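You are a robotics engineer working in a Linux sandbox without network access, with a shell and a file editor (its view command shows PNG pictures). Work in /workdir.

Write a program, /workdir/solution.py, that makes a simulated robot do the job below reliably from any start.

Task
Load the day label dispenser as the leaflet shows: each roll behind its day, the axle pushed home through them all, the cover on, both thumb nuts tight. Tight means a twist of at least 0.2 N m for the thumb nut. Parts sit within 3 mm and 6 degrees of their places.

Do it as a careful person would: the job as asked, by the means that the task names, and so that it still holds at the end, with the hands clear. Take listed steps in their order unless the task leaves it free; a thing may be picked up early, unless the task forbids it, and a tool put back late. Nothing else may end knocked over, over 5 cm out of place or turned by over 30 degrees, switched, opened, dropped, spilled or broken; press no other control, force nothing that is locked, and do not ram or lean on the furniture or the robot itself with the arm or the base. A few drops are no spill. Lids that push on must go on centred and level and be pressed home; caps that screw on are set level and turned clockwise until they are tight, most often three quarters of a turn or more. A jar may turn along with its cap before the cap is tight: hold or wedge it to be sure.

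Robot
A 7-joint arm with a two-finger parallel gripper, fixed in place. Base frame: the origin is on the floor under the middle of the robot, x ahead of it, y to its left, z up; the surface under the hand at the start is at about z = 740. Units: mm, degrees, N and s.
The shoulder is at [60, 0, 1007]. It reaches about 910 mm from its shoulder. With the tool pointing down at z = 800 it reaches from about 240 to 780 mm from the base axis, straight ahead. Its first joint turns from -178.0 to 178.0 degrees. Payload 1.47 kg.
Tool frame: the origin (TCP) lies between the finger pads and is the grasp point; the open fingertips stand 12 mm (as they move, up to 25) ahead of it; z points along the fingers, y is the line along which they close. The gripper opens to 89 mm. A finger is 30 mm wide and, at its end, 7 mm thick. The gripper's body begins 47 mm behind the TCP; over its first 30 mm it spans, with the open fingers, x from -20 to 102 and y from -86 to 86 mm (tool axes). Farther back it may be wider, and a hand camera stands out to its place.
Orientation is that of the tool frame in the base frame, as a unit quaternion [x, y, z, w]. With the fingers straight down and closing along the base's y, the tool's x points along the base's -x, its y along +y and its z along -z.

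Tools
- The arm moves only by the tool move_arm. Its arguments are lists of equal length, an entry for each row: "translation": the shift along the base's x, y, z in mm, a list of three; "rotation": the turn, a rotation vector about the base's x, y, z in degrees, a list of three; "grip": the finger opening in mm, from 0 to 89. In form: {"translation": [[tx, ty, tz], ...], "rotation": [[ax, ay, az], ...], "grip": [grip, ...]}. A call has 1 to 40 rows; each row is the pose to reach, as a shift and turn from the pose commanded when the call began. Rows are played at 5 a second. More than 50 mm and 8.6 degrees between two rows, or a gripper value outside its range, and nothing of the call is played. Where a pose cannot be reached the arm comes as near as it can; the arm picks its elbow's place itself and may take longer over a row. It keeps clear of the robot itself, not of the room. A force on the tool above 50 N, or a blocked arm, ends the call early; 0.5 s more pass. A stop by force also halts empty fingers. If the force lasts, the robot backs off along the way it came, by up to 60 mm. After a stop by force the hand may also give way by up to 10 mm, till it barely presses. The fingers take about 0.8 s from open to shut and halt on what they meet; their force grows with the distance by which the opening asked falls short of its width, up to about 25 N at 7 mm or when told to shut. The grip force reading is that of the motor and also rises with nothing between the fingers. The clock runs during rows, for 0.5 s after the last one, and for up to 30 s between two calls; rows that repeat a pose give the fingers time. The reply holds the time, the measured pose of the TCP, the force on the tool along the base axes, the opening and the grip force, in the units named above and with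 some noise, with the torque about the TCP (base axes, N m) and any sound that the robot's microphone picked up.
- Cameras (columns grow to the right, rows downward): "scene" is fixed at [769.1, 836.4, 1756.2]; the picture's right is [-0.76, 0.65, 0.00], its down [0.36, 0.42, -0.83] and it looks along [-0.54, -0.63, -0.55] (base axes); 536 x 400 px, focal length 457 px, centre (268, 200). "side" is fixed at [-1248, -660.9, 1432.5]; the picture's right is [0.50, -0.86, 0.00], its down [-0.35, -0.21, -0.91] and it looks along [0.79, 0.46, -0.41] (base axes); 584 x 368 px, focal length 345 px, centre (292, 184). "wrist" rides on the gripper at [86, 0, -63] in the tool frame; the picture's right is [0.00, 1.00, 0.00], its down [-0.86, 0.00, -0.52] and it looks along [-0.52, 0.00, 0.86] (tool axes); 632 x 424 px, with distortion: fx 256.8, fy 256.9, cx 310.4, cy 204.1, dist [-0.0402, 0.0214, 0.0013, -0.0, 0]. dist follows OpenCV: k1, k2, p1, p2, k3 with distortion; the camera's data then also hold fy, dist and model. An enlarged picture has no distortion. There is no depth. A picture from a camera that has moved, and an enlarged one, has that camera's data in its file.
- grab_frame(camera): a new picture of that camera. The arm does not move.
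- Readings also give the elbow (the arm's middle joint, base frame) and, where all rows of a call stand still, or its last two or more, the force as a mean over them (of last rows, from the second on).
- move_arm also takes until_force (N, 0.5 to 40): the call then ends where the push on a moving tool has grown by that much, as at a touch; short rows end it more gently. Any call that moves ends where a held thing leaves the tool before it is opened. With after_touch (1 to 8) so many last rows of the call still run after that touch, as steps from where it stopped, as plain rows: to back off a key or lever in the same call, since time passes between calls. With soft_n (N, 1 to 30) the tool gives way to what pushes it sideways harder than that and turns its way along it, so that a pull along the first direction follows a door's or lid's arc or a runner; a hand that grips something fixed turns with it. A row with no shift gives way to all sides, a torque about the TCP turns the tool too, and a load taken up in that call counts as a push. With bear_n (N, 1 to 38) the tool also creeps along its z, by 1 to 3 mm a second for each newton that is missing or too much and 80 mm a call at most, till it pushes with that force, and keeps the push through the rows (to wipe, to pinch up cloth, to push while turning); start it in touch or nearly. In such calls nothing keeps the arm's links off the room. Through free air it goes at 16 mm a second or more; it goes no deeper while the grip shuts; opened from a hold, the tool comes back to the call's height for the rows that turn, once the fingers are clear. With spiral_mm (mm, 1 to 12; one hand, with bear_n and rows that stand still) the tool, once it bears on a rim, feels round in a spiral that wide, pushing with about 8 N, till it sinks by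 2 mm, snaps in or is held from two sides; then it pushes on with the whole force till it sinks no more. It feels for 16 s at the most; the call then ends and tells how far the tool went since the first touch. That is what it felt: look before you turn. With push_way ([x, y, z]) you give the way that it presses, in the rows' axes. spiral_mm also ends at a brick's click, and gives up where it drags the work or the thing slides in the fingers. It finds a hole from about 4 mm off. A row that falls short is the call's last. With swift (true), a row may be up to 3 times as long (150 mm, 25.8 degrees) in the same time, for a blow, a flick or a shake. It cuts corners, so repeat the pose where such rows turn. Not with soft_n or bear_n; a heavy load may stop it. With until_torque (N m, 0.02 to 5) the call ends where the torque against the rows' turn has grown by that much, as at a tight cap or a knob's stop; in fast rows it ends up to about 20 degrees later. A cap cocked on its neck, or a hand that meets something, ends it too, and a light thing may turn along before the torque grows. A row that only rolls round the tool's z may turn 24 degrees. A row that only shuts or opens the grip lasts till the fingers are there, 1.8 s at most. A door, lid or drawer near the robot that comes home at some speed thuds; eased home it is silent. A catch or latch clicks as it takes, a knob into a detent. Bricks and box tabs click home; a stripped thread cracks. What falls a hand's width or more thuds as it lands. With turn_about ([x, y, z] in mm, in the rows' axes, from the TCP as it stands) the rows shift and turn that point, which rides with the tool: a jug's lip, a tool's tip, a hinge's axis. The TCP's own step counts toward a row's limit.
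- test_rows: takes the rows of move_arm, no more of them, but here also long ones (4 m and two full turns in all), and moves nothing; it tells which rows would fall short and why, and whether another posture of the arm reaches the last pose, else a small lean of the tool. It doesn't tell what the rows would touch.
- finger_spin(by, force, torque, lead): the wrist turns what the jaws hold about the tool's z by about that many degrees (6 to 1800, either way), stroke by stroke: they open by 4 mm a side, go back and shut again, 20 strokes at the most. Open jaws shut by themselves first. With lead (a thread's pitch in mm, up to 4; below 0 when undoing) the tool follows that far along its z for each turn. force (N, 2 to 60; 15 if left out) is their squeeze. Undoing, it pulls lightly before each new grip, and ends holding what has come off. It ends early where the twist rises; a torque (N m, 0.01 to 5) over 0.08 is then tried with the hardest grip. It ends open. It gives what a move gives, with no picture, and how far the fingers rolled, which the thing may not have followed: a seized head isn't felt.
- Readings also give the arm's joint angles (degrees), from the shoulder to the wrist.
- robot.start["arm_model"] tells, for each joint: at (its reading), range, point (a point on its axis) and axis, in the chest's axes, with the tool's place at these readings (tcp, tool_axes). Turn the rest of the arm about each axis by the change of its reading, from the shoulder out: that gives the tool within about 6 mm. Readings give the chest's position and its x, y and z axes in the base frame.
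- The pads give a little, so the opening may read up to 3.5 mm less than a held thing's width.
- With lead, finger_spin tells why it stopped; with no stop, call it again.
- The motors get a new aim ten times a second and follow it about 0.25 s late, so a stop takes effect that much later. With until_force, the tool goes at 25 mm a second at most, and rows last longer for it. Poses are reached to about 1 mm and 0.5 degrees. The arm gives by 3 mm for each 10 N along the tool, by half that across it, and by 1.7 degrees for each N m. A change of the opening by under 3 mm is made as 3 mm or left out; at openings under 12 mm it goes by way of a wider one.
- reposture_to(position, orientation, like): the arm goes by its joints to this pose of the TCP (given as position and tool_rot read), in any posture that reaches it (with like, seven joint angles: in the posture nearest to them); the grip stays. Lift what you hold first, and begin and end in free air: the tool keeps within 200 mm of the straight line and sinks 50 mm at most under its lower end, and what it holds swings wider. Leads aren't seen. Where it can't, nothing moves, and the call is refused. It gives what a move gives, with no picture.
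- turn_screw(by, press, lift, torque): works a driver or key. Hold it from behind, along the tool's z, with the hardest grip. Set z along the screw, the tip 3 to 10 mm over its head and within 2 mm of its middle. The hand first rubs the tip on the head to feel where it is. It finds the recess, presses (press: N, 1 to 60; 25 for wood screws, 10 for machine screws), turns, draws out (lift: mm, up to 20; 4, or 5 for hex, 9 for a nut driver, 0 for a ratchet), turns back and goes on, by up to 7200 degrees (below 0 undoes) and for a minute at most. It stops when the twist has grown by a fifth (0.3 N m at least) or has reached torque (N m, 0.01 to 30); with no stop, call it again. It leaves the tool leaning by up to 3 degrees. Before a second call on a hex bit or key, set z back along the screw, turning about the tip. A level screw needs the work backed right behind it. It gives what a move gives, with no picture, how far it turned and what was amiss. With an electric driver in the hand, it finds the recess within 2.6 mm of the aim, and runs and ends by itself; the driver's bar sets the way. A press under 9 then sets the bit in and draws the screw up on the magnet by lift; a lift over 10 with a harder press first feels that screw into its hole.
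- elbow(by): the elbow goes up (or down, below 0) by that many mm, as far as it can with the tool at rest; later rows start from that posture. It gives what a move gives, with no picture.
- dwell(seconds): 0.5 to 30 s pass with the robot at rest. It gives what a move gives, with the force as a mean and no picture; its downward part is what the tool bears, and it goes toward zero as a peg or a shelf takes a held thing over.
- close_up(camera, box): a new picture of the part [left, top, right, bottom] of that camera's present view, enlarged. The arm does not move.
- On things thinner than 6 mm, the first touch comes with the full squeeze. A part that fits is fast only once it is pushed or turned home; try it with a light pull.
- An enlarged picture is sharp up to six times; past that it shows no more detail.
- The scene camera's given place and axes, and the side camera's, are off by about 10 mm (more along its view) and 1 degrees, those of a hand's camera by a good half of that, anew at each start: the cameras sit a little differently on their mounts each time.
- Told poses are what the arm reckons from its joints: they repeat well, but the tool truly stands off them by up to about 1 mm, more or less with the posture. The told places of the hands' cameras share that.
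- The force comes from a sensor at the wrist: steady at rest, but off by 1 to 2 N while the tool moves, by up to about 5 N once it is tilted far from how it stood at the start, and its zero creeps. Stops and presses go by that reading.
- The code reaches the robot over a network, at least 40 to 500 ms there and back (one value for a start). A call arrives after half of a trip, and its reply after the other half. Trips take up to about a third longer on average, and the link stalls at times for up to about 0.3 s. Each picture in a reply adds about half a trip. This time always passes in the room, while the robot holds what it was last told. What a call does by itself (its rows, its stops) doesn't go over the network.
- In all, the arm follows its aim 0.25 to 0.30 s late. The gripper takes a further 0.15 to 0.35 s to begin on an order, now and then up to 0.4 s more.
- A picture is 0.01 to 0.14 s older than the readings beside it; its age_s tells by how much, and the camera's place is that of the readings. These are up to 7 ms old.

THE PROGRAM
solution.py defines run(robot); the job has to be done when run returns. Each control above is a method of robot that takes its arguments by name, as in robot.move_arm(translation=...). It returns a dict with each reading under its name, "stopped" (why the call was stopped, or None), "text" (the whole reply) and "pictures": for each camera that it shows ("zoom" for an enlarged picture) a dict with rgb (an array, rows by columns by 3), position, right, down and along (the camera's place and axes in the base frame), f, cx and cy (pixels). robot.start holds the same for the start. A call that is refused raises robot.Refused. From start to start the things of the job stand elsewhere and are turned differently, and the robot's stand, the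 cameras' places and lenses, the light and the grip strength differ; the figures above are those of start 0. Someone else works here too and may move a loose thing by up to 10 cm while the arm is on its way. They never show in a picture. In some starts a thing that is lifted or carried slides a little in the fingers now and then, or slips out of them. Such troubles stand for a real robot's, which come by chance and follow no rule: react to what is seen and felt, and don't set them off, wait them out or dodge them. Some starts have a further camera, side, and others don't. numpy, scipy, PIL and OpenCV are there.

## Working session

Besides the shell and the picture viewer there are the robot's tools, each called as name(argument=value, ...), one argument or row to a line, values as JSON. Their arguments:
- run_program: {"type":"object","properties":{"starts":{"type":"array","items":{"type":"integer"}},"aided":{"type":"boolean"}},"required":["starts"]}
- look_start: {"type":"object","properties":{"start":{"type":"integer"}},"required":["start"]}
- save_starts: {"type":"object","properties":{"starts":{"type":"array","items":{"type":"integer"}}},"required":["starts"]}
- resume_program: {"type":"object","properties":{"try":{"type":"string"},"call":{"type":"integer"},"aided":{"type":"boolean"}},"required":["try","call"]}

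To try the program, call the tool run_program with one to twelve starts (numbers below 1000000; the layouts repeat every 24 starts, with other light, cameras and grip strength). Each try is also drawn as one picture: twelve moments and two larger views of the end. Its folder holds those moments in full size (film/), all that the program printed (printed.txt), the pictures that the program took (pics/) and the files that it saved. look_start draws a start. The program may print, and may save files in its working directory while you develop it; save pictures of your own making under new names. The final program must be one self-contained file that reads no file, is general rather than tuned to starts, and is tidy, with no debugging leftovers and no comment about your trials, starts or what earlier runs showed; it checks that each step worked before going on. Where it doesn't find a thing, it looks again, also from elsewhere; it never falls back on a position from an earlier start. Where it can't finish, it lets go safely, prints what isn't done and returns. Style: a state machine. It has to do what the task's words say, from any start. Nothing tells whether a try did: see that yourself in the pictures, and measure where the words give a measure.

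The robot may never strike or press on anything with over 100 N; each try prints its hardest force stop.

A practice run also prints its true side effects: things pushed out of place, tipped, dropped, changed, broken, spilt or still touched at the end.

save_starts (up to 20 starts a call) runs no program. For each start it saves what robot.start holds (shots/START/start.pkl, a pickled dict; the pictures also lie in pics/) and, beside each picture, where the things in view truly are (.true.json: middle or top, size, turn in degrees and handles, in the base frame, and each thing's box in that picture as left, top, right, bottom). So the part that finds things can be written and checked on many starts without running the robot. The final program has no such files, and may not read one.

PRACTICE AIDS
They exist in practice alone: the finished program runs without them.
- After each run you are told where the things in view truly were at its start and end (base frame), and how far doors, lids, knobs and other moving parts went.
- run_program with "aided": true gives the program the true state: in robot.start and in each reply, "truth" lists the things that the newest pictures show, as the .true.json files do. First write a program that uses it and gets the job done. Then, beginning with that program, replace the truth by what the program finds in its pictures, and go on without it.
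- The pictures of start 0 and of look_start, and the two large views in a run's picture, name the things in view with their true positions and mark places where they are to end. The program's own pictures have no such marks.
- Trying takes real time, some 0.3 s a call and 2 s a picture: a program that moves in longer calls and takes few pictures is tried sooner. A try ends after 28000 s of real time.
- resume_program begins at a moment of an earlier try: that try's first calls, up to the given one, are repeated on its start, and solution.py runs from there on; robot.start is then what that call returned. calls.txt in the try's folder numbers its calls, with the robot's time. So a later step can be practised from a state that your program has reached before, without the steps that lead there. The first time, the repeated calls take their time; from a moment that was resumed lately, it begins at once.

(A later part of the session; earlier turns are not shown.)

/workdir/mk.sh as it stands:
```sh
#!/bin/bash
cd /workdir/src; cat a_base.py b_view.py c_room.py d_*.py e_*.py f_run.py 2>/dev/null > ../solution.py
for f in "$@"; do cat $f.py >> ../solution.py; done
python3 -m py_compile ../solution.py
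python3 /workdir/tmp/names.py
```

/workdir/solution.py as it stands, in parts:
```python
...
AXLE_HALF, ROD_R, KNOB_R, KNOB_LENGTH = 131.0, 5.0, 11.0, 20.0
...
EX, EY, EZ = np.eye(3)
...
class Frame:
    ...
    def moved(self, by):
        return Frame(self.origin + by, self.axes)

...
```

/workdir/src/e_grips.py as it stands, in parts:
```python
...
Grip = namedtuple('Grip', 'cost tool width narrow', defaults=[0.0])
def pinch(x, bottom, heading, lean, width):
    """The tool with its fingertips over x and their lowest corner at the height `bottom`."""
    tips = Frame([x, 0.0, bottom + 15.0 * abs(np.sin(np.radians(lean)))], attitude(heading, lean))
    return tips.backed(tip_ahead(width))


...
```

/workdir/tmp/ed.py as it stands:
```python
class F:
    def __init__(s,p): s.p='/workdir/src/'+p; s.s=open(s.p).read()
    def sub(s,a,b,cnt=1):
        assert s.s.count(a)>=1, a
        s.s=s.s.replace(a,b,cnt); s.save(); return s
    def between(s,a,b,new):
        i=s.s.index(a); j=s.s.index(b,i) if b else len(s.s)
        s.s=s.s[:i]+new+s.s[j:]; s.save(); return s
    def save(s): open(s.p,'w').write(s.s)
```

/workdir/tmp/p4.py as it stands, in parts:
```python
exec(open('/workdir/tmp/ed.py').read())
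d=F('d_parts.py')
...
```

```bash
cd /workdir && head -3 runs/072_start124/calls.txt; awk '{$1="";$2="";$3=""; print}' runs/072_start124/calls.txt | sed 's/[0-9.]\+/N/g' | sort | uniq -c | sort -rn | head; grep -n "TROUBLE" runs/072_start124/log.txt; sed -n 1,60p src/dev.py
```

```text
1 0.2 s close_up
2 9.4 s move_arm
3 10.4 s move_arm
    772    move_arm
    628    close_up
     97    elbow
     26    reposture_to
     20    grab_frame
      4    dwell
30:TROUBLE fit_nut MON nut the MON nut has left the fingers
185:TROUBLE take SUN nut the SUN nut has left the fingers
233:TROUBLE fit_nut SUN nut the SUN nut has left the fingers
282:TROUBLE fit_nut SUN nut the SUN nut has left the fingers
420:TROUBLE fit_nut SUN nut the SUN nut has left the fingers
462:TROUBLE take SUN nut the SUN nut is no longer where it was
554:TROUBLE search SUN nut the SUN nut was not found
649:TROUBLE search SUN nut the SUN nut was not found
741:TROUBLE search SUN nut the SUN nut was not found
846:TROUBLE search SUN nut the SUN nut was not found
935:TROUBLE search SUN nut the SUN nut was not found
1023:TROUBLE search SUN nut the SUN nut was not found
1110:TROUBLE search SUN nut the SUN nut was not found
1216:TROUBLE search SUN nut the SUN nut was not found
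1322:TROUBLE search SUN nut the SUN nut was not found
1415:TROUBLE search SUN nut the SUN nut was not found
1513:TROUBLE search SUN nut the SUN nut was not found
1597:TROUBLE search SUN nut the SUN nut was not found


# ---- development only ----
import pickle, time, traceback, sys, os, glob, builtins
np.set_printoptions(precision=2, suppress=True, linewidth=160)
_log = open('log.txt', 'w', buffering=1)
say = builtins.print
def print(*a, **k):
    say(*a, file=_log, **k)
class Spy:
    def __init__(s, robot):
        s._r = robot; s.start = robot.start; s.Refused = robot.Refused; s.truth = {}; s.n = 0; s.t = 0; s.last = robot.start; s.verbose = True
        s.take(robot.start)
    def take(s, r):
        nuts = 0
        for t in r.get('truth') or []:
            k = t['name']
            if k == 'thumb nut':
                k = k + str(nuts); nuts += 1
            s.truth[k] = t
        s.fresh = r.get('truth')
        if 't' in r: s.t = r['t']; s.last = r
    def __getattr__(s, k):
        f = getattr(s._r, k)
        def call(**kw):
            r = f(**kw); s.n += 1; s.take(r)
            if 'elbow' in r and k not in ('close_up', 'grab_frame'):
                W = np.array(r['position']) - 247 * Rotation.from_quat(r['tool_rot']).as_matrix()[:, 2] - SHOULDER; E = np.array(r['elbow']) - SHOULDER
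                A = axis_frame([0, 0, 0], W).into(E); sw = np.degrees(np.arctan2(A[1], A[2]))
                if k == 'elbow' or abs(sw - getattr(s, '_sw', 0) if '_sw' in s.__dict__ else sw) > 20: print('   SWIVEL %d %.0f' % (s.n, sw), r['joint angles']); s._sw = sw
            if k not in ('close_up', 'grab_frame', 'test_rows'):
                extra = {a: b for a, b in r.items() if a not in ('stopped', 'text', 't', 'position', 'tool_rot', 'force', 'moment', 'grip_width', 'grip_force', 'joint angles', 'elbow', "joints allow a turn about the tool's z of", 'chest position', 'chest axes', 'truth', 'pictures', 'mean force')}
                if s.verbose or extra or r['stopped']:
                    J = JOB[0]
                    p = np.array(r['position']); F = np.array(r.get('mean force', r['force'])); M = np.array(r['moment'])
                    if J and J.frame is not None: p = J.frame.into(p); F = F @ J.frame.axes; M = M @ J.frame.axes
                    o = {a: b for a, b in kw.items() if a not in ('translation', 'rotation', 'grip', 'push_way', 'position', 'orientation', 'like')}
                    print(f"   [{s.n} t={s.t}] {k if k != 'move_arm' else len(kw['grip'])} {o or ''} p={p.round(1)} F={F.round(1)} M={M} w={r['grip_width']} gf={r['grip_force']} j={[int(a) for a in r['joint angles']]}", (r['stopped'] or '').replace('the force on the tool changed by as much as was asked', 'TOUCH').split('; the commanded')[0], {a: b for a, b in extra.items() if not a.startswith('stop')} or '', 'SHORT' if 'out of reach' in r['text'] else '')
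            return r
        return call
JOB = [None]; TAG = ['']; EXTRA = [None]
_look = Eye.look
def look(self, points=None):
    v = _look(self, points)
    J = JOB[0]; v.n = self.robot.n; v.truth = self.robot.fresh
    fr = lambda f: None if f is None else (f.origin, f.axes)
    ok, jpg = cv2.imencode('.png', v.rgb[..., ::-1])
    pickle.dump(dict(png=jpg, f=v.f, centre=v.centre, told=fr(v.told), tool=fr(v.tool), opening=v.opening, mount=fr(self.mount), frame=fr(J.frame), truth=self.robot.fresh, tag=TAG[0], inD=True, tint=self.tint, extra=EXTRA[0], parts=flat(J.parts), within=fr(self.within)), open('w%04d.pk' % self.robot.n, 'wb'))
    return v
Eye.look = look
def truth_frame(th):
    red = np.array(th['red label roll']['centre']); br = np.array(th['brown label roll']['centre'])
    h = round(heading_of(br - red) / 45) * 45
    o = red + 374 * level(h) - 35 * level(h + 90); o[2] = 740
    return flat_frame(o, h)
def tell(J, *names):
    for t in J.robot.fresh or []:
        if any(n in t['name'] for n in names):
            print('   TRUE', t['name'], J.frame.into(t['centre']).round(1), 'yaw', round(wrap(t['yaw'] - J.frame.heading), 1), 'tilt', t['tilt'], t['foot_top_z'], ('pitch %.1f' % axle_pitch(t)) if 'axle' in t['name'] else '', {k: v for k, v in t.items() if k not in ('name', 'centre', 'size', 'yaw', 'tilt', 'foot_top_z')} or '')
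def peek(J, *names):
```

```bash
cd /workdir && cat src/a_base.py
```

```text
"""Loads the day label dispenser: seven rolls, the axle, the cover and two thumb nuts.

The day strip on the dispenser gives the dispenser's frame and calibrates the
hand camera.  That frame has its origin on the table under the middle of the
axle, u along the axle toward MON, v toward the day strip and z up.  A state
machine then looks for each part, fits it, and checks it before going on.
Units: mm, degrees, N.
"""
from collections import namedtuple
from contextlib import suppress
from functools import lru_cache
from itertools import product

import cv2
import numpy as np
from scipy.ndimage import gaussian_filter1d, grey_dilation
from scipy.optimize import least_squares
from scipy.spatial.transform import Rotation

# The arm and its hand.
SHOULDER = np.array([60.0, 0.0, 1007.0])
ARM_SPAN = 641.0            # shoulder to wrist centre, with the elbow still a little bent
UPPER_ARM, FOREARM, WRIST_BACK, WRIST_SIDE = 298.0, 351.0, 247.0, 76.0
LENS = np.array([86.0, 0.0, -63.0])
LENS_ALONG = np.array([-0.517, 0.0, 0.856])
MOUNT_SPREAD = np.array([4.0, 4.0, 9.0, 0.6, 0.6, 0.6])     # how far the camera may sit from its told place
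TABLE_NOMINAL = 740.0
OPEN = 89.0

# The dispenser, in its own frame.
DAYS = ('blue', 'yellow', 'red', 'brown', 'green', 'orange', 'black')
BAY_U = 93.0 - 31.0 * np.arange(7)
BASE_TOP = 20.0
LABEL_V, LABEL_Z, LABEL_HALF = 43.8, 20.4, (13.5, 9.7)
WALL_IN, WALL_OUT, WALL_HALF, WALL_TOP = 110.0, 123.5, 30.0, 77.5
BORE_Z = 46.0
STUD_U, STUD_TOP = 117.0, 95.5
TRAY_TOP = 4.0
EASEL_FOOT, EASEL_SLOPE = -150.0, 0.675
AXLE_REST = np.array([0.0, 101.0, 17.0])

# The loose parts.
ROLL_R, ROLL_HALF, CORE_R = 26.0, 12.5, 12.5
AXLE_HALF, ROD_R, KNOB_R, KNOB_LENGTH = 131.0, 5.0, 11.0, 20.0
AXLE_DIP = 0.023             # the slope of the axle as it lies on its knob and its tip
COVER_HALF, COVER_Z = np.array([130.0, 28.0, 3.0]), 81.0
NUT_R, NUT_HALF, NUT_Z = 13.5, 8.0, 92.0

EX, EY, EZ = np.eye(3)


def unit(v):
    return v / np.linalg.norm(v, axis=-1, keepdims=True)


def wrap(angle):
    return (angle + 180.0) % 360.0 - 180.0


def turn(vector):
    """The matrix of a rotation vector in degrees."""
    return Rotation.from_rotvec(vector, degrees=True).as_matrix()


def turn_between(start, end):
    """The rotation vector, in degrees, that takes one orientation to another."""
    return Rotation.from_matrix(end @ start.T).as_rotvec(degrees=True)


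def level(heading):
    """The horizontal unit vector with this heading."""
    return np.array([np.cos(np.radians(heading)), np.sin(np.radians(heading)), 0.0])


def heading_of(v):
    return float(np.degrees(np.arctan2(v[1], v[0])))


def attitude(heading, lean=0.0, side=0.0):
    """A tool orientation: fingers down with the camera toward `heading`, then the
    fingers swung toward that heading by `lean` and to the left of it by `side`."""
    x = level(heading)
    y = np.cross(-EZ, x)
    return turn(lean * y) @ turn(side * x) @ np.column_stack([x, y, -EZ])


def split(R):
    """An orientation as the heading of the upright tool and the tilt that follows."""
    axis = np.cross(-EZ, R[:, 2])
    size = np.linalg.norm(axis)
    tilt = axis / max(size, 1e-9) * np.degrees(np.arctan2(size, -R[2, 2]))
    return heading_of((turn(-tilt) @ R)[:, 0]), tilt


def azimuth(p):
    return heading_of(p - SHOULDER)


def from_shoulder(p, R):
    """The way from the shoulder to the TCP in tool axes; poses may be stacked."""
    return np.moveaxis(np.einsum('...i,...ij->...j', p - SHOULDER, R), -1, 0)


def stretch(p, R):
    """How far the wrist centre is from the shoulder at this tool pose."""
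    x, y, z = from_shoulder(p, R)
    return np.hypot(z - WRIST_BACK, np.hypot(x, y) - WRIST_SIDE)


def wrist_roll(p, R):
    """Roughly the last joint's angle: zero with the camera facing away from the shoulder."""
    x, y, _ = from_shoulder(p, R)
    return np.degrees(np.arctan2(y, x))


def strain(p, R):
    """A cost for poses that fold the elbow tightly or straighten the wrist, where it may flip over."""
    x, y, z = from_shoulder(p, R)
    span = stretch(p, R)
    rise = np.arccos(np.clip((FOREARM ** 2 + span ** 2 - UPPER_ARM ** 2) / (2.0 * FOREARM * span), -1.0, 1.0))
    bend = np.degrees(np.arctan2(np.hypot(x, y) - WRIST_SIDE, z - WRIST_BACK) - rise)
    return 0.05 * np.maximum(300.0 - span, 0.0) + np.maximum(42.0 - bend, 0.0)


def in_reach(p, R, margin=0.0):
    x, y, _ = from_shoulder(p, R)
    span = stretch(p, R)
    return (span > 190.0) & (span < ARM_SPAN - margin) & (np.abs(wrist_roll(p, R)) < 155.0) & (np.hypot(x, y) > 150.0)


def lean_into_reach(p, R):
    """The orientation, tipped away from the shoulder as far as the reach demands."""
    axis = np.cross(level(azimuth(p)), EZ)
    for angle in np.arange(0.0, 70.0, 1.0):
        tipped = turn(angle * axis) @ R
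        if stretch(p, tipped) <= ARM_SPAN:
            return tipped
    return R


def tip_ahead(opening):
    """How far the fingertips stand ahead of the TCP: they swing on 55 mm links."""
    return float(np.sqrt(55.0 ** 2 - (opening / 2.0 - 9.0) ** 2) - 29.9)


class Frame:
    """A rigid placement: `out` takes its coordinates to the parent's, `into` back."""

    def __init__(self, origin, axes):
        self.origin, self.axes = np.asarray(origin, float), np.asarray(axes, float)

    def out(self, points):
        return np.asarray(points, float) @ self.axes.T + self.origin

    def into(self, points):
        return (np.asarray(points, float) - self.origin) @ self.axes

    def carry(self, inner):
        return Frame(self.out(inner.origin), self.axes @ inner.axes)

    def holding(self, other):
        return Frame(self.into(other.origin), self.axes.T @ other.axes)

    def inverse(self):
        return Frame(self.into(np.zeros(3)), self.axes.T)

    def moved(self, by):
        return Frame(self.origin + by, self.axes)

    def backed(self, distance):
        return self.moved(-distance * self.axes[:, 2])

    def spun(self, vector):
        """Turned about its own origin, by a rotation vector in its own axes."""
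        return Frame(self.origin, self.axes @ turn(vector))

    @property
    def heading(self):
        return heading_of(self.axes[:, 0])


WORLD = Frame(np.zeros(3), np.eye(3))


def flat_frame(origin, heading):
    return Frame(origin, turn(heading * EZ))


def axis_frame(origin, axis):
    """The frame with this first axis whose second axis is level."""
    x = unit(np.asarray(axis, float))
    y = unit(np.cross(EZ, x)) if abs(x[2]) < 0.999 else unit(EY - x * x[1])
    return Frame(origin, np.column_stack([x, y, np.cross(x, y)]))


class Trouble(Exception):
    """A step did not work out; the state machine decides what follows."""


class Hand:
    """The arm and gripper, driven by absolute poses."""

    def __init__(self, robot):
        self.robot = robot
        self.grip, self.stuck = OPEN, False
        self.model = robot.start['arm_model']
        self.chest = Frame(robot.start['chest position'], np.transpose(robot.start['chest axes']))
        self.note(robot.start)
        self.aim_p, self.aim_R = self.p, self.R

    def note(self, reply):
        self.reply = reply
        self.p = np.array(reply['position'], float)
        self.R = Rotation.from_quat(reply['tool_rot']).as_matrix()
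        self.joints = np.array(reply['joint angles'], float)
        self.width = float(reply['grip_width'])
        self.force = np.array(reply.get('mean force', reply['force']), float)
        self.moment = np.array(reply['moment'], float)

    def resync(self, reply):
        """Takes over a reply after which the arm's aim is no longer the last row."""
        self.note(reply)
        self.aim_p, self.aim_R = self.p, self.R

    @property
    def frame(self):
        return Frame(self.p, self.R)

    @property
    def squeezing(self):
        return self.width > self.grip + 2.5

    def play(self, poses, grip=None, **options):
        """Runs through the poses; tells whether it got to the last without a stop."""
        if grip is not None:
            self.grip = float(np.clip(grip, 0.0, OPEN))
        for first in range(0, len(poses), 40):
            part = poses[first:first + 40]
            reply = self.robot.move_arm(
                translation=[(p - self.aim_p).tolist() for p, _ in part],
                rotation=[turn_between(self.aim_R, R).tolist() for _, R in part],
                grip=[self.grip] * len(part), **options)
            if reply['stopped'] or 'out of reach' in reply['text']:
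                start_p, start_R = self.aim_p, self.aim_R
                way, spin = part[-1][0] - start_p, turn_between(start_R, part[-1][1])
                self.resync(reply)
                if "row's line" in (reply['stopped'] or '') and way @ way > 0.01:
                    share = (self.p - start_p) @ way / (way @ way)
                    self.aim_p, self.aim_R = start_p + share * way, turn(share * spin) @ start_R
                return False
            self.note(reply)
            self.aim_p, self.aim_R = part[-1]
        return True

    def line(self, p=None, R=None, step=30.0, rest=0, **options):
        """Goes straight to a pose, by `step` mm a row, and stays for `rest` rows."""
        p = self.aim_p if p is None else np.asarray(p, float)
        R = self.aim_R if R is None else R
        shift, spin = p - self.aim_p, turn_between(self.aim_R, R)
        n = int(np.ceil(max(np.linalg.norm(shift) / step, np.linalg.norm(spin) / min(7.0, step), 1)))
        parts = [(i + 1) / n for i in range(n)] + [1.0] * rest
        return self.play([(self.aim_p + k * shift, turn(k * spin) @ self.aim_R) for k in parts], **options)

    def shift(self, by, **options):
        return self.line(self.aim_p + by, **options)

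    def swing(self, start, end, step, wound):
        """Poses from one to another around the shoulder; `wound` tells roughly how the wrist is rolled at both."""
        (p0, R0), (p1, R1) = start, end
        (h0, tilt0), (h1, tilt1) = split(R0), split(R1)
        a0, da = azimuth(p0), wrap(azimuth(p1) - azimuth(p0))
        roll0, roll1 = wound + wrap(np.array([h0 - a0, h1 - a0 - da]) - wound)
        r0, r1 = (np.linalg.norm((p - SHOULDER)[:2]) for p in (p0, p1))
        length = np.linalg.norm([r1 - r0, np.radians(da) * max(r0, r1), p1[2] - p0[2]])
        angle = abs(roll1 - roll0 + da) + np.linalg.norm(tilt1 - tilt0)
        n = int(np.ceil(max(length / step, angle / 6.0, 1)))
        poses = []
        for k in np.arange(1, n) / n:
            p = SHOULDER + (r0 + k * (r1 - r0)) * level(a0 + k * da)
            p[2] = p0[2] + k * (p1[2] - p0[2])
            R = turn(tilt0 + k * (tilt1 - tilt0)) @ attitude(a0 + k * da + roll0 + k * (roll1 - roll0))
            poses.append((p, lean_into_reach(p, R)))
        return poses + [(p1, R1)]

    def route(self, p, R, height, step=40.0):
        """The way to a pose, no lower than `height` while it goes across: its rise, crossing and descent."""
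        ends = [(self.aim_p, self.aim_R), (np.asarray(p, float), R)]
        above = [np.array([q[0], q[1], max(q[2], height)]) for q, _ in ends]
        stops = [ends[0]] + [(q, lean_into_reach(q, Q)) for q, (_, Q) in zip(above, ends)] + [ends[1]]
        wound, legs = -self.joints[-1] * np.array([1.0, 1.0, 0.0, 0.0]), []
        for leg, (start, end) in enumerate(zip(stops, stops[1:])):
            poses = [start]
            for q, Q in self.swing(start, end, step, wound[leg:leg + 2]):
                q0, Q0 = poses[-1]
                spin = turn_between(Q0, Q)
                n = int(np.ceil(max(np.linalg.norm(spin) / 8.0, np.linalg.norm(q - q0) / 48.0, 1)))
                poses += [(q0 + (q - q0) * k / n, turn(spin * k / n) @ Q0) for k in range(1, n + 1)]
            legs.append(poses[1:])
        return legs

    def travel(self, legs, grip=None):
        if not self.play(sum(legs, []) + legs[-1][-1:] * 2, grip=grip):
            self.stuck = not self.reply['stopped']
            raise Trouble('the arm was stopped on its way: %s' % (self.reply['stopped'] or 'out of reach'))
        self.trim()

    def trim(self):
        """In free air: takes out what has crept in between the aim and the reading."""
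        p, R = self.aim_p, self.aim_R
        if np.abs(self.p - p).max() > 1.2 or np.linalg.norm(turn_between(self.R, R)) > 0.45:
            self.aim_p, self.aim_R = self.p, self.R
            self.line(p, R, rest=1)

    def raise_elbow(self):
        self.note(self.robot.elbow(by=300.0))

    def tool_at(self, joints):
        """The tool's pose for these joint angles."""
        tool = Frame(self.model['tcp'], np.transpose(self.model['tool_axes']))
        for k in reversed(range(len(joints))):
            point, axis = np.array(self.model['point'][k]), np.array(self.model['axis'][k])
            tool = Frame(point, turn((joints[k] - self.model['at'][k]) * axis)).carry(tool.moved(-point))
        return self.chest.carry(tool)

    @property
    def tangled(self):
        return self.stuck or abs(self.joints[2]) > 120.0 or abs(self.joints[4]) > 90.0 or self.joints[5] < -50.0

    def untangle(self):
        """Raises the arm by its joints and, high above the table, gives it its plain posture again."""
        self.stuck = False
        self.shift(max(TABLE_NOMINAL + 200.0 - self.p[2], 0.0) * EZ)
        raised = np.clip(self.joints, *(np.array(self.model['range']) + [25.0, -25.0]).T)
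        raised[[1, 3]] = 15.0, 70.0
        for goal in (raised, np.array([azimuth(self.p), 15.0, 0.0, 70.0, 0.0, 80.0, 0.0])):
            hops = int(np.abs(goal - self.joints).max() / 25.0) + 1
            for joints in np.linspace(self.joints, goal, hops + 1)[1:]:
                tool = self.tool_at(joints)
                with suppress(self.robot.Refused):
                    self.resync(self.robot.reposture_to(position=tool.origin.tolist(), like=joints.tolist(),
                                                        orientation=Rotation.from_matrix(tool.axes).as_quat().tolist()))

        self.line(grip=opening, rest=3)

    def feel(self):
        """The steady force on the tool."""
        self.line(rest=2)
        return self.force
```

```bash
cd /workdir && sed -n 222,232p runs/062_start124/calls.txt; echo; sed -n 222,232p runs/072_start124/calls.txt; diff <(head -228 runs/062_start124/calls.txt) <(head -228 runs/072_start124/calls.txt) | head; cat runs/062_start124/printed.txt; grep -n "reposture\|SWIVEL" runs/072_start124/log.txt | grep -n reposture | cut -c1-220 | head -30
```

```text
222 497.0 s move_arm
223 499.4 s move_arm
224 501.4 s move_arm
225 504.5 s move_arm
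226 507.1 s move_arm
227 507.3 s close_up
228 512.9 s move_arm
229 513.1 s close_up
230 514.9 s move_arm
231 518.5 s move_arm
232 520.6 s move_arm

222 484.6 s move_arm
223 486.3 s move_arm
224 488.6 s move_arm
225 491.8 s move_arm
226 494.4 s move_arm
227 494.6 s close_up
228 500.2 s move_arm
229 500.4 s grab_frame
230 501.9 s move_arm
231 505.1 s move_arm
232 506.1 s elbow
169,170c169,170
< 169 375.4 s move_arm
< 170 376.4 s move_arm
---
> 169 375.5 s move_arm
> 170 376.5 s move_arm
172c172
< 172 380.9 s move_arm
---
> 172 381.0 s move_arm
The MON nut holds a twist of 0.30 N m.
The SUN nut holds a twist of 0.27 N m.
The dispenser is loaded.
36:359:   [231 t=1053.3] reposture_to  p=[-251.7  103.5  324.1] F=[-0.1 -0.1 -0.5] M=[-0.01 -0.04  0.01] w=37.1 gf=0.1 j=[-73, 37, 79, 77, 150, -76, -88]   
38:361:   [232 t=1054.7] reposture_to  p=[-228.3   81.2  479.5] F=[ 0.1 -0.4  0. ] M=[ 0.03  0.   -0.01] w=37.1 gf=0.0 j=[-73, 15, 78, 69, 149, -70, -88]   
39:362:   [233 t=1056.1] reposture_to  p=[-324.5    7.6  541.3] F=[ 1.  -0.7  0.2] M=[ 0.05  0.04 -0.14] w=37.1 gf=0.0 j=[-65, 15, 66, 69, 128, -49, -76]   
40:363:   [234 t=1057.5] reposture_to  p=[-362.   -49.   631.1] F=[ 1.3 -1.   0.8] M=[ 0.06 -0.04 -0.21] w=37.1 gf=0.1 j=[-58, 15, 56, 69, 107, -28, -64]   
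41:364:   [235 t=1058.8] reposture_to  p=[-331.8  -95.4  695.6] F=[ 1.1 -0.6  0.5] M=[ 0.05 -0.05 -0.16] w=37.1 gf=0.0 j=[-49, 15, 43, 69, 86, -5, -51]   
42:365:   [236 t=1060.2] reposture_to  p=[-262.7 -133.1  693.2] F=[ 0.9 -0.1  0. ] M=[-0.03 -0.   -0.13] w=37.1 gf=0.0 j=[-44, 15, 36, 70, 63, 14, -37]   
44:367:   [237 t=1061.7] reposture_to  p=[-212.  -143.6  617.3] F=[ 0.6  0.1 -0.1] M=[-0.04  0.02 -0.07] w=37.1 gf=0.1 j=[-34, 15, 21, 69, 43, 37, -25]   
45:368:   [238 t=1063.1] reposture_to  p=[-217.1 -108.   507.5] F=[-0.7 -0.3 -0.4] M=[-0.01 -0.08  0.08] w=37.1 gf=0.1 j=[-29, 15, 14, 70, 19, 58, -11]   
46:369:   [239 t=1064.5] reposture_to  p=[-277.5  -18.   424.5] F=[-0.2 -0.9 -0.6] M=[ 0.12 -0.02  0.  ] w=37.1 gf=0.1 j=[-21, 14, 2, 70, 0, 79, 0]   
146:1184:   [948 t=2650.5] reposture_to  p=[-402.7    0.7  521.6] F=[-0.5  1.4  0. ] M=[-0.16 -0.07  0.07] w=88.7 gf=0.1 j=[106, -5, -136, 84, 4, 48, -146]   
148:1186:   [949 t=2652.7] reposture_to  p=[-255.7   82.6  814.9] F=[0.6 0.3 0.3] M=[-0.01 -0.03 -0.05] w=88.7 gf=0.0 j=[114, 15, -147, 70, 10, 48, -148]   
149:1187:   [950 t=2655.1] reposture_to  p=[-256.    32.4  740.9] F=[0.6 0.3 0.2] M=[-0.04 -0.01 -0.05] w=88.7 gf=0.0 j=[88, 16, -122, 70, 9, 54, -124]   
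150:1188:   [951 t=2656.5] reposture_to  p=[-277.6   -4.   655.6] F=[ 0.1  0.7 -0.3] M=[-0.1  -0.01  0.04] w=88.7 gf=0.2 j=[66, 14, -97, 70, 4, 59, -98]   
151:1189:   [952 t=2658.0] reposture_to  p=[-310.7  -18.8  570.8] F=[-0.1  0.5 -0.1] M=[-0.09 -0.03  0.03] w=88.7 gf=0.1 j=[39, 14, -70, 70, 2, 64, -73]   
152:1190:   [953 t=2659.5] reposture_to  p=[-345.   -13.   499.8] F=[ 0.3  0.5 -0.7] M=[-0.1   0.02  0.  ] w=88.7 gf=0.1 j=[14, 14, -46, 69, 2, 69, -49]   
153:1191:   [954 t=2660.9] reposture_to  p=[-373.1    7.9  449.4] F=[-0.5  0.5 -0.3] M=[-0.09 -0.08  0.02] w=88.7 gf=0.1 j=[-8, 14, -23, 70, 1, 74, -24]   
155:1193:   [955 t=2662.4] reposture_to  p=[-392.7   38.5  425.2] F=[-0.1  0.4 -0.5] M=[-0.08 -0.04  0.  ] w=88.7 gf=0.0 j=[-30, 14, -1, 70, 0, 80, 0]   
177:1298:   [1041 t=2864.5] reposture_to  p=[-127.6  -29.5  425.9] F=[-0.2  0.5 -0.4] M=[-0.13 -0.05  0.02] w=88.7 gf=0.1 j=[135, 10, -144, 111, 19, 37, -124]   
178:1299:   [1042 t=2866.0] reposture_to  p=[-95.2 -30.4 656.6] F=[ 0.1  0.2 -0.4] M=[-0.12 -0.01 -0.03] w=88.7 gf=0.1 j=[136, 13, -145, 90, 20, 38, -124]   
179:1300:   [1043 t=2868.2] reposture_to  p=[-42.3  54.2 867. ] F=[ 0.8  0.5 -0.1] M=[-0.08 -0.02 -0.11] w=88.7 gf=0.0 j=[136, 15, -146, 70, 21, 37, -125]   
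181:1302:   [1044 t=2870.5] reposture_to  p=[-14.2  -3.4 782.3] F=[ 0.4  0.5 -0.2] M=[-0.1  -0.01 -0.05] w=88.7 gf=0.0 j=[111, 16, -121, 70, 20, 44, -105]   
182:1303:   [1045 t=2871.9] reposture_to  p=[-17.6 -52.2 684.2] F=[ 0.3  0.7 -0.5] M=[-0.16 -0.01 -0.03] w=88.7 gf=0.1 j=[89, 15, -97, 70, 13, 51, -83]   
183:1304:   [1046 t=2873.4] reposture_to  p=[-42.2 -80.9 590.3] F=[-0.4  0.4  0. ] M=[-0.09 -0.05  0.02] w=88.7 gf=0.1 j=[62, 13, -69, 70, 8, 58, -61]   
184:1305:   [1047 t=2874.8] reposture_to  p=[-77.4 -87.  510.3] F=[-0.3  0.4 -0.2] M=[-0.09 -0.07  0.03] w=88.7 gf=0.2 j=[39, 14, -46, 70, 6, 65, -41]   
186:1307:   [1048 t=2876.2] reposture_to  p=[-113.5  -74.7  453.6] F=[-0.4  0.2 -0.7] M=[-0.09 -0.08  0.02] w=88.7 gf=0.1 j=[15, 15, -22, 69, 3, 73, -20]   
187:1308:   [1049 t=2877.6] reposture_to  p=[-146.5  -48.3  425. ] F=[-0.5  0.1 -0.5] M=[-0.06 -0.11  0.02] w=88.7 gf=0.0 j=[-6, 14, 0, 70, 0, 79, 0]   
```

View /workdir/runs/072_start124/film.png

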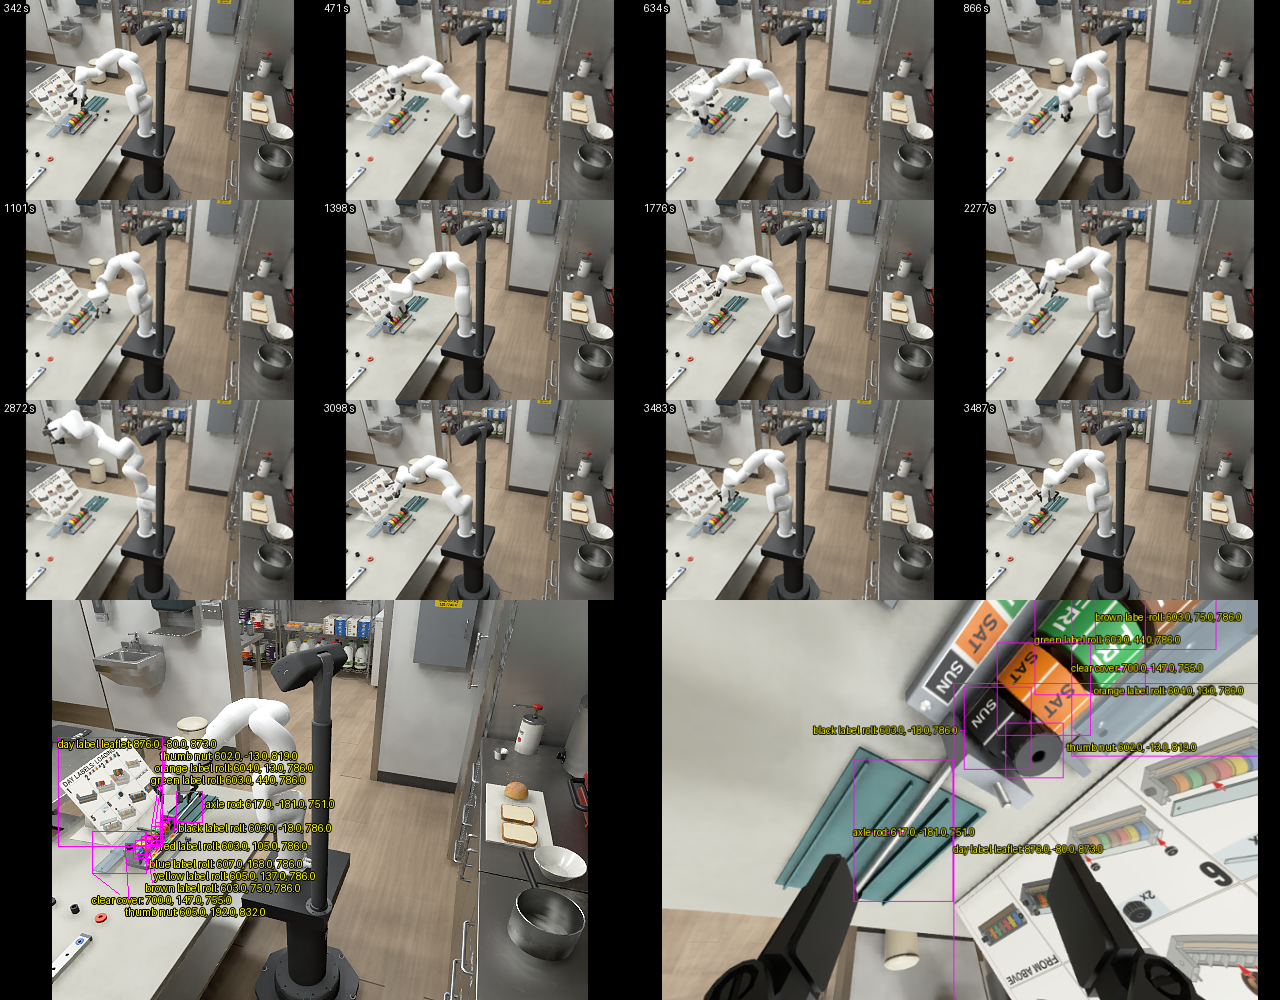

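```bash
cd /workdir && ./mk.sh && awk 'length>124{print FILENAME": "FNR": "length}' solution.py | wc -l; awk 'length>128{print FNR": "length": "$0}' solution.py; wc -l solution.py; grep -n "open(\|pickle\|truth\|debug\|TODO" solution.py; python3 -m pyflakes solution.py 2>/dev/null; cat src/f_run.py; cat src/e_grips.py
```

```text
7
1033: 129:             best = max(best, fit(swung(guess, swing, pitch).moved(height * EZ), (12, 12, 8, 0.01, 6, 6)), key=lambda fit: fit[1])
1038: 129:         sunk = max(np.degrees((min(ground_under(point), BASE_TOP) + ROD_R - point[2]) / np.linalg.norm(point - part.focus(pose)))
1256: 131:               for heading, lean, x, depth, across in product((0, 180), (0, 16), (-92, -68, -44, -20), (5.0, 3.0), range(-4, 5, 2))]
1257: 131:     on_knob = [Grip(130.0 - 3.0 * depth - x, pinch(x + KNOB_LENGTH / 2 - AXLE_HALF, -depth, heading, lean, 2 * KNOB_R), 2 * KNOB_R)
2155 solution.py


def run(robot):
    job, state = Job(robot), 'locate'
    while state != 'done':
        try:
            state = getattr(job, state)()
        except (Trouble, robot.Refused, ValueError, cv2.error) as trouble:
            state = job.setback(trouble, 'recover') if state != 'give_up' else 'done'


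WIDTH = {'roll': 2 * ROLL_R, 'axle': 2 * ROD_R, 'cover': 2 * COVER_HALF[1], 'nut': 2 * NUT_R}
SLACK = {'roll': 12.0, 'axle': 14.0, 'cover': 8.0, 'nut': 12.0}
NUT_UPRIGHT = axis_frame(np.zeros(3), EZ).inverse()

# The tool's pose in the part's frame, the part's width there, and how much less than usual the fingers open for it.
Grip = namedtuple('Grip', 'cost tool width narrow', defaults=[0.0])


def pinch(x, bottom, heading, lean, width):
    """The tool with its fingertips over x and their lowest corner at the height `bottom`."""
    tips = Frame([x, 0.0, bottom + 15.0 * abs(np.sin(np.radians(lean)))], attitude(heading, lean))
    return tips.backed(tip_ahead(width))


def nut_pinch(heading, lean):
    """A grip on an upright nut; a leaning one has a corner of the pads at the nut's axis."""
    ahead = 12.0 * np.clip(lean / 35.0, -1.0, 1.0) * np.cos(np.radians(lean))
    return flat_frame(np.zeros(3), heading).carry(pinch(ahead, 3.0 - NUT_HALF, 0.0, lean, WIDTH['nut']))


def skewed(tool, angle):
    """A grip across the cover, turned about one long edge so that the other finger reaches deeper."""
    edge = np.sign(angle) * COVER_HALF[1] * EY + COVER_HALF[2] * EZ
    return Frame(edge, turn(angle * EX)).carry(tool.moved(-edge))


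def in_sight(tool, point):
    return unit(tool.into(point) - LENS) @ LENS_ALONG > np.cos(np.radians(36.0))


@lru_cache(maxsize=None)
def grips(kind):
    """The ways to hold a part for putting it in its place."""
    width = WIDTH[kind]
    if kind == 'roll':
        return [Grip(0.5 * abs(x) + heading / 60.0, pinch(x, -14.0, heading, lean, width), width) for heading in (0, 180)
                for lean in (0, 8, 16, 24, 32, 45, -8, -16, -24, -32, -45) for x in (0, 2, -2, 4, -4, 7, -7)]
    if kind == 'axle':
        return rod_grips(-72, (0, -8, 8, -16, -21, 22), (6.0,))
    if kind == 'cover':
        return edge_grips(range(-75, 76, 15), (0, 7, 14, 21, 28, 35, -7, -14))
    return [Grip(0.0, NUT_UPRIGHT.carry(nut_pinch(0.0, lean)), width) for lean in range(-45, 61, 5)]


@lru_cache(maxsize=None)
def spare_grips(kind):
    """The ways to hold a part for getting it out of an awkward pose."""
    if kind == 'roll':
        thickness = 2 * ROLL_HALF
        by_faces = [Grip(15.0 + abs(across) - depth, pinch(0.0, -depth, 90, 0, thickness).moved(across * EY), thickness)
                    for depth in (8.0, -2.0) for across in (0.0, 9.0, -9.0)]
        return by_faces + rim_grips((-ROLL_HALF, ROLL_HALF), range(-90, 91, 15), (13.0, 9.0, 5.0), (0, 8, -8), WIDTH[kind])
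    if kind == 'nut':
        return rim_grips((-2.5, NUT_HALF), range(-180, 180, 15), (7.0, 4.0, 2.5, 1.0), (0, 5, -5, 10, -10), WIDTH[kind])
    if kind == 'axle':
        return rod_grips(-24, range(-72, 97, 24), (6.0, 3.0)) + tight_grips()
    return grips(kind) + edge_grips([side * x for side in (1, -1) for x in range(110, 139, 3)], (0, 14, 28, -14))


def rod_grips(best, offsets, depths):
    return [Grip(0.2 * abs(offset) + heading / 30.0 + 5.0 * (depths[0] - depth),
                 pinch(best + offset, -depth, heading, lean, 2 * ROD_R), 2 * ROD_R)
            for heading, lean, offset, depth in product((0, 180), (*range(0, 57, 8), -8, -16, -24), offsets, depths)
            if best + offset - 0.4 * abs(lean) > KNOB_LENGTH - AXLE_HALF + 17.5]


def tight_grips():
    """Grips for an axle in a groove: on the rod with barely open fingers, off its middle if need be, or on the knob."""
    on_rod = [Grip(40.0 + 0.2 * abs(x) + 8.0 * abs(across) - 5.0 * depth,
                   pinch(x, -depth, heading, lean, 2 * ROD_R).moved(across * EY), 2 * ROD_R, 8.0)
              for heading, lean, x, depth, across in product((0, 180), (0, 16), (-92, -68, -44, -20), (5.0, 3.0), range(-4, 5, 2))]
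    on_knob = [Grip(130.0 - 3.0 * depth - x, pinch(x + KNOB_LENGTH / 2 - AXLE_HALF, -depth, heading, lean, 2 * KNOB_R), 2 * KNOB_R)
               for heading, lean, x, depth in product((0, 180), (0, 16, -16), (0, -5, -9), (8.0, 4.0))]
    return on_rod + on_knob


def edge_grips(offsets, leans):
    """Grips across the cover, best near its middle, with much of the pads on it and the camera seeing one end."""
    edge = np.outer(np.arange(-COVER_HALF[0], COVER_HALF[0]), EX) + EZ
    ways = []
    for side, x, lean, bottom in product((1, -1), offsets, leans, (-7.0, -1.8)):
        tool = pinch(x * side, bottom, 90 - 90 * side, lean, WIDTH['cover'])
        across, _, depth = tool.into(edge).T
        covered = np.sum((np.abs(across) < 15.0) & (depth < tip_ahead(WIDTH['cover'])))
        cost = 0.25 * abs(x) + 3.0 * max(18.0 - covered, 0.0) + 60.0 * (not in_sight(tool, side * COVER_HALF * EX))
        if covered > 5:
            ways += [Grip(cost + 6.0 * abs(skew), skewed(tool, skew), WIDTH['cover']) for skew in (0, 8, -8, 16, -16)]
    return ways


def rim_grips(span, leans, depths, offsets, width):
    """Grips across a round part from any side, whose pads cover enough of its rim's span."""
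    middle, line = np.mean(span) * EX, np.linspace(*span, 20) - np.mean(span)
    ways = []
    for R in (attitude(0.0, lean) for lean in leans):
        for depth in depths:
            for offset in offsets:
                covered = np.mean((np.abs(line * R[0, 0] - offset) < 14.0) & (line * R[0, 2] < depth - 1.0))
                if covered > 0.45:
                    tool = Frame(middle + offset * R[:, 0], R).backed(tip_ahead(width) - depth)
                    ways.append(Grip(60.0 * (1.0 - covered) + 0.5 * abs(offset) + 2.0 * (depths[0] - depth), tool, width))
    return ways


def knob_grips():
    """The ways to hold the axle's knob that keep the fingers off the wall when it is home."""
    width = 2 * KNOB_R
    return [Grip(0.0, pinch(KNOB_LENGTH - AXLE_HALF - 19.5, -12.0, heading, lean * (1 - heading / 90), width), width)
            for heading in (0, 180) for lean in (0, 10, 20, 30)]


def alike(kind):
    """The turns that leave a part looking the same, as (costs, matrices)."""
    if kind == 'cover':
        return np.array([0.0, 60.0]), np.array([np.eye(3), turn(180.0 * EZ)])
    spins = turn(np.outer(np.arange(-180.0, 180.0, 5.0), EX))
    if kind != 'roll':
        return np.zeros(len(spins)), spins
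    return np.repeat([0.0, 60.0], len(spins)), np.vstack([spins, turn(180.0 * EZ) @ spins])


class Spot:
    """A pose at which a part is taken or left, with the ways in and out and what stands around it."""

    def __init__(self, room, kind, pose, obstacles, ways, approach=0.0):
        self.room, self.pose, self.ways, self.approach = room, pose, ways, approach
        self.obstacles = [distance for distance in obstacles if distance(pose.origin[None])[0] < 420.0]
        self.slack = SLACK[kind]
        self.costs, turns = alike(kind)
        self.axes = pose.axes @ turns
        self.tools, self.best = lru_cache(None)(self.tools), lru_cache(None)(self.best)

    def tools(self, grip):
        """The tool poses within reach that give this grip here, the most upright first: costs, places, orientations."""
        p, R = self.pose.origin + self.axes @ grip.tool.origin, self.axes @ grip.tool.axes
        tilt = np.degrees(np.arccos(np.clip(-R[:, 2, 2], -1.0, 1.0)))
        axes = self.room.axes @ R
        good = (tilt < 62.0) & in_reach(self.room.out(p - self.approach * R[:, :, 2]), axes, 1.0)
        for way in [np.zeros(3)] + self.ways:
            good &= in_reach(self.room.out(p + way), axes, 1.0)
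        cramped = np.maximum(300.0 - stretch(self.room.out(p), axes), 0.0)
        cost = self.costs + tilt + 0.03 * np.abs(wrist_roll(self.room.out(p), axes)) + 0.05 * cramped
        order = [i for i in np.argsort(cost) if good[i]]
        return cost[order], p[order], R[order]

    def least(self, grip):
        return self.tools(grip)[0].min(initial=np.inf)

    def best(self, grip):
        """The best tool pose for this grip, with tight room counted against it: (cost, pose)."""
        costs, p, R = self.tools(grip)
        points = np.vstack([hand_points(grip.width + self.slack - grip.narrow), finger_points(grip.width)])
        few = p[:, None] + np.einsum('nij,mj->nmi', R, points[::23])
        roomy = np.all([distance(few).min(1) > 0.3 for distance in self.obstacles], axis=0)
        best = (np.inf, None)
        for i in np.flatnonzero(roomy)[:12]:
            if costs[i] >= best[0]:
                break
            tool = Frame(p[i], R[i])
            gap = clearance(tool.out(points), self.obstacles)
            if gap > 0.3:
                passed = [tool.moved(k * self.ways[0]) for k in (0.25, 0.5)]
                passed += [tool.backed(k * self.approach) for k in (0.5, 1.0)]
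                gap = min(gap, clearance(np.vstack([pose.out(points) for pose in passed]), self.obstacles))
            if gap > 0.3:
                best = min(best, (costs[i] + 4.0 * max(0.0, 3.5 - gap) ** 2, tool), key=lambda option: option[0])
        return best


def resembles(kind, grip, other):
    """Whether two grips would run into the same things."""
    if kind in ('axle', 'cover'):
        return abs(grip.tool.origin[0] - other.tool.origin[0]) < 25.0
    return np.abs(grip.tool.axes - other.tool.axes).max() < 0.05


def plan_grip(choices, take, leave):
    """The best grip that works at both spots: (grip, tool where the part is taken, tool where it is left)."""
    best = (400.0, None)
    for grip in sorted(choices, key=lambda grip: grip.cost + take.least(grip) + leave.least(grip)):
        if grip.cost + take.least(grip) + leave.least(grip) >= best[0]:
            break
        take_cost, take_tool = take.best(grip)
        if grip.cost + take_cost + leave.least(grip) < best[0]:
            leave_cost, leave_tool = leave.best(grip)
            if grip.cost + take_cost + leave_cost < best[0]:
                best = (grip.cost + take_cost + leave_cost, (grip, take_tool, leave_tool))
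    return best[1]
```

```bash
cd /workdir && cp -r src src_bak11 && python3 - <<'E'
exec(open('/workdir/tmp/ed.py').read())
g=F('e_grips.py')
g.sub('''    on_rod = [Grip(40.0 + 0.2 * abs(x) + 8.0 * abs(across) - 5.0 * depth,
                   pinch(x, -depth, heading, lean, 2 * ROD_R).moved(across * EY), 2 * ROD_R, 8.0)
              for heading, lean, x, depth, across in product((0, 180), (0, 16), (-92, -68, -44, -20), (5.0, 3.0), range(-4, 5, 2))]
    on_knob = [Grip(130.0 - 3.0 * depth - x, pinch(x + KNOB_LENGTH / 2 - AXLE_HALF, -depth, heading, lean, 2 * KNOB_R), 2 * KNOB_R)
               for heading, lean, x, depth in product((0, 180), (0, 16, -16), (0, -5, -9), (8.0, 4.0))]
''','''    rod, knob, knob_at = 2 * ROD_R, 2 * KNOB_R, KNOB_LENGTH / 2 - AXLE_HALF
    on_rod = [Grip(40.0 + 0.2 * abs(x) + 8.0 * abs(across) - 5.0 * depth,
                   pinch(x, -depth, heading, lean, rod).moved(across * EY), rod, 8.0)
              for heading, lean, x, depth in product((0, 180), (0, 16), (-92, -68, -44, -20), (5.0, 3.0))
              for across in range(-4, 5, 2)]
    on_knob = [Grip(130.0 - 3.0 * depth - x, pinch(knob_at + x, -depth, heading, lean, knob), knob)
               for heading, lean, x, depth in product((0, 180), (0, 16, -16), (0, -5, -9), (8.0, 4.0))]
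''')
E
cat src/d_parts.py | sed -n 255,362p; awk 'length>124{print FNR": "length": "$0}' solution.py
```

```text
            tries = np.vstack([best, best[np.arange(len(SCATTER)) % len(best)] + scale * SCATTER])
            votes = outline.votes(tries @ slopes, 0.3 + 0.3 * scale * spread[:3].max()) - 0.02 * (tries ** 2).sum(1)
            best = tries[np.argsort(-votes)[:10]]
        x = np.append(best[0], 0.0)
        for reach in (2.0, 1.2, 1.0):
            reach = max(reach, 2.0 * pixel)
            outline = Outline(views, images, part, placed(x), reach, obstacles)
            weight = ramp(outline.fall, 0.03, 0.3) * outline.weight
            for _ in range(3):
                root = np.sqrt(weight / (1.0 + (gaps(x) / (0.1 + 0.2 * reach)) ** 2)) / 0.5
                x = least_squares(lambda x: np.append(root * gaps(x), 2.0 * x), x, max_nfev=3).x
    except Trouble:
        return pose, 0.0
    found = (outline.fall > 0.08) & (np.abs(gaps(x)) < max(0.8, 1.2 * pixel))
    dull = [~outline.shiny & (outline.side == k) for k in range(4 * len(views))]
    shares = [found[side].mean() for side in dull if side.sum() >= 4]
    rod_share = found[outline.shiny].sum() / max(outline.shiny.sum(), 30)
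    return placed(x), float(np.sum(shares) / max(len(shares), sides) + 0.7 * rod_share)


def spread_axes(count):
    """So many directions, spread evenly over the upper half of a sphere."""
    z = (np.arange(count) + 0.5) / count
    return [np.sqrt(1.0 - h * h) * level(137.508 * k) + h * EZ for k, h in enumerate(z)]


def match_silhouettes(part, place, views):
    """Tries all axes and all places nearby: a few unlike poses in which a round part stands out best in all views."""
    images = [part.likeness(view) for view in views]
    images = [np.nan_to_num(np.where(view.free, image, np.nan), nan=np.nanmedian(image))
              for view, image in zip(views, images)]
    for reach, gap, count in ((51.0, 3.0, 50), (12.0, 1.0, 200)):
        steps = np.arange(-reach, reach + 0.1, gap)
        places = place + np.stack(np.meshgrid(steps, steps, steps), -1).reshape(-1, 3)
        shrunk = [(view, 1.0 / view.scale_at(place)) for view in views]
        smalls = [cv2.resize(image.astype(np.float32), None, fx=k, fy=k, interpolation=cv2.INTER_AREA)
                  for image, (_, k) in zip(images, shrunk)]
        cells = [np.clip((view.project(places) + 0.5) * k, 0, np.array(small.shape[::-1]) - 1).astype(int).T
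                 for small, (view, k) in zip(smalls, shrunk)]
        matches, band = [], disc(5.0 + 2.0 * gap)
        for axis in spread_axes(count):
            total = 0.0
            for small, (view, k), (cols, rows) in zip(smalls, shrunk, cells):
                points = (view.project(axis_frame(place, axis).out(part.points)) - view.project(place)) * k + 40.0
                shape = np.zeros((81, 81), np.float32)
                cv2.fillConvexPoly(shape, cv2.convexHull(np.round(points * 4).astype(np.int32)), 1, shift=2)
                inner, outer = shape - cv2.erode(shape, band), cv2.dilate(shape, band) - shape
                kernel = inner / inner.sum() - outer / outer.sum()
                total = total + cv2.filter2D(small, -1, kernel, borderType=cv2.BORDER_REPLICATE)[rows, cols]
            matches.append((total.max(), axis_frame(places[total.argmax()], axis)))
        poses = [pose for _, pose in sorted(matches, key=lambda match: -match[0])]
        place = poses[0].origin
    unlike = []
    for pose in poses:
        if all(abs(pose.axes[:, 0] @ other.axes[:, 0]) < 0.94 for other in unlike):
            unlike.append(pose)
    return unlike[:6]


def collar_evidence(pose, views):
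    """Above zero if the views show a nut's bright collar where this pose has it, below if they show none there."""
    evidence = 0.0
    for view in views:
        facing = -unit(pose.into(view.camera.origin))[0]
        collar, shoulder = (np.nan_to_num(view.sample(view.val, view.project(pose.out(lathe(circle)))[None])) + 0.03
                            for circle in ((-NUT_HALF, 5.0), (-2.5, 11.0)))
        evidence += max(facing - 0.2, 0.0) * np.log(np.percentile(collar, 40) / np.percentile(shoulder, 40) / 1.6)
    return evidence


def on_end(pose):
    """Whether a round part stands on one of its ends, as nearly as pictures can tell."""
    return abs(pose.axes[2, 0]) > np.cos(np.radians(9.0))


def fit_anyhow(part, guess, views, obstacles):
    """Fits a part that lies near the guess in any way: its pose and the share of its outline found."""
    def fit(pose, spread):
        return fit_outline(part, pose, views, spread, obstacles, pose.axes, sides=2 * len(views) + 1)

    def swung(pose, swing, pitch):
        axes = turn(swing * EZ - pitch * unit(np.cross(EZ, pose.axes[:, 0]))) @ pose.axes
        return Frame(part.focus(pose) - axes @ part.solids[0].middle, axes)

    if part.kind == 'axle':
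        best = (guess, 0.0)
        ways_to_lie = ((0, 0), (8, 0), (16, 0), (4, 9), (4, 17), (30, -9), (55, -15))
        for swing, (height, pitch) in product((0, 9, -9, 18, -18), ways_to_lie):
            best = max(best, fit(swung(guess, swing, pitch).moved(height * EZ), (12, 12, 8, 0.01, 6, 6)), key=lambda fit: fit[1])
            if best[1] > 1.2:
                break
        pose, share = max((fit(swung(best[0], swing, pitch), (3, 3, 3, 0.01, 2, 2))
                           for swing, pitch in product((0, 3, -3), repeat=2)), key=lambda fit: fit[1])
        sunk = max(np.degrees((min(ground_under(point), BASE_TOP) + ROD_R - point[2]) / np.linalg.norm(point - part.focus(pose)))
                   for point in pose.out(np.outer((0.0, 60.0, AXLE_HALF), EX)))
        return fit(swung(pose, 0.0, sunk), (2, 2, 1, 0.01, 0.1, 2)) if sunk > 0.3 else (pose, share)
    if part.kind == 'cover':
        fits = [fit(guess.moved(0.25 * abs(tilt) * EZ).spun(tilt * EX), (10, 12, 12, 12, 8, 3))
                for tilt in (0, 20, -20, 40, -40)]
        return fit(max(fits, key=lambda fit: fit[1])[0], (3, 3, 3, 5, 2, 1))
    poses = match_silhouettes(part, guess.origin + 10.0 * EZ, views)
    if part.kind == 'roll':
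        return max((fit(pose, (4, 3, 3, 0.01, 12, 12)) for pose in poses), key=lambda fit: fit[1])
    poses = [axis_frame(poses[0].origin, EZ)] + poses[:3]
    poses += [pose.moved(5.5 * pose.axes[:, 0]).spun(180.0 * EZ) for pose in poses]
    fits = [fit(pose, (4, 3, 3, 0.01, 12, 12)) for pose in poses]
    pose, share = max(fits, key=lambda fit: fit[1] + 0.3 * collar_evidence(fit[0], views) + 0.04 * on_end(fit[0]))
    return (axis_frame(pose.origin, np.sign(pose.axes[2, 0]) * EZ) if on_end(pose) else pose), share
597: 125:             pixels = np.clip(q * (1 - 0.02 * np.minimum((q ** 2).sum(1), 1.5))[:, None] * self.f + self.centre, 0, self.size)
821: 125:             image = view.hued(*ROLL_HUES[self.name]) * ramp(view.sat, *((0.3, 0.55) if self.name == 'blue' else (0.1, 0.35)))
1033: 129:             best = max(best, fit(swung(guess, swing, pitch).moved(height * EZ), (12, 12, 8, 0.01, 6, 6)), key=lambda fit: fit[1])
1038: 129:         sunk = max(np.degrees((min(ground_under(point), BASE_TOP) + ROD_R - point[2]) / np.linalg.norm(point - part.focus(pose)))
1133: 125:         darker = lane(shade, start, side * 12.0) - np.minimum(lane(shade, start, side * 3.0), lane(shade, start, side * 5.5))
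1256: 131:               for heading, lean, x, depth, across in product((0, 180), (0, 16), (-92, -68, -44, -20), (5.0, 3.0), range(-4, 5, 2))]
1257: 131:     on_knob = [Grip(130.0 - 3.0 * depth - x, pinch(x + KNOB_LENGTH / 2 - AXLE_HALF, -depth, heading, lean, 2 * KNOB_R), 2 * KNOB_R)
```

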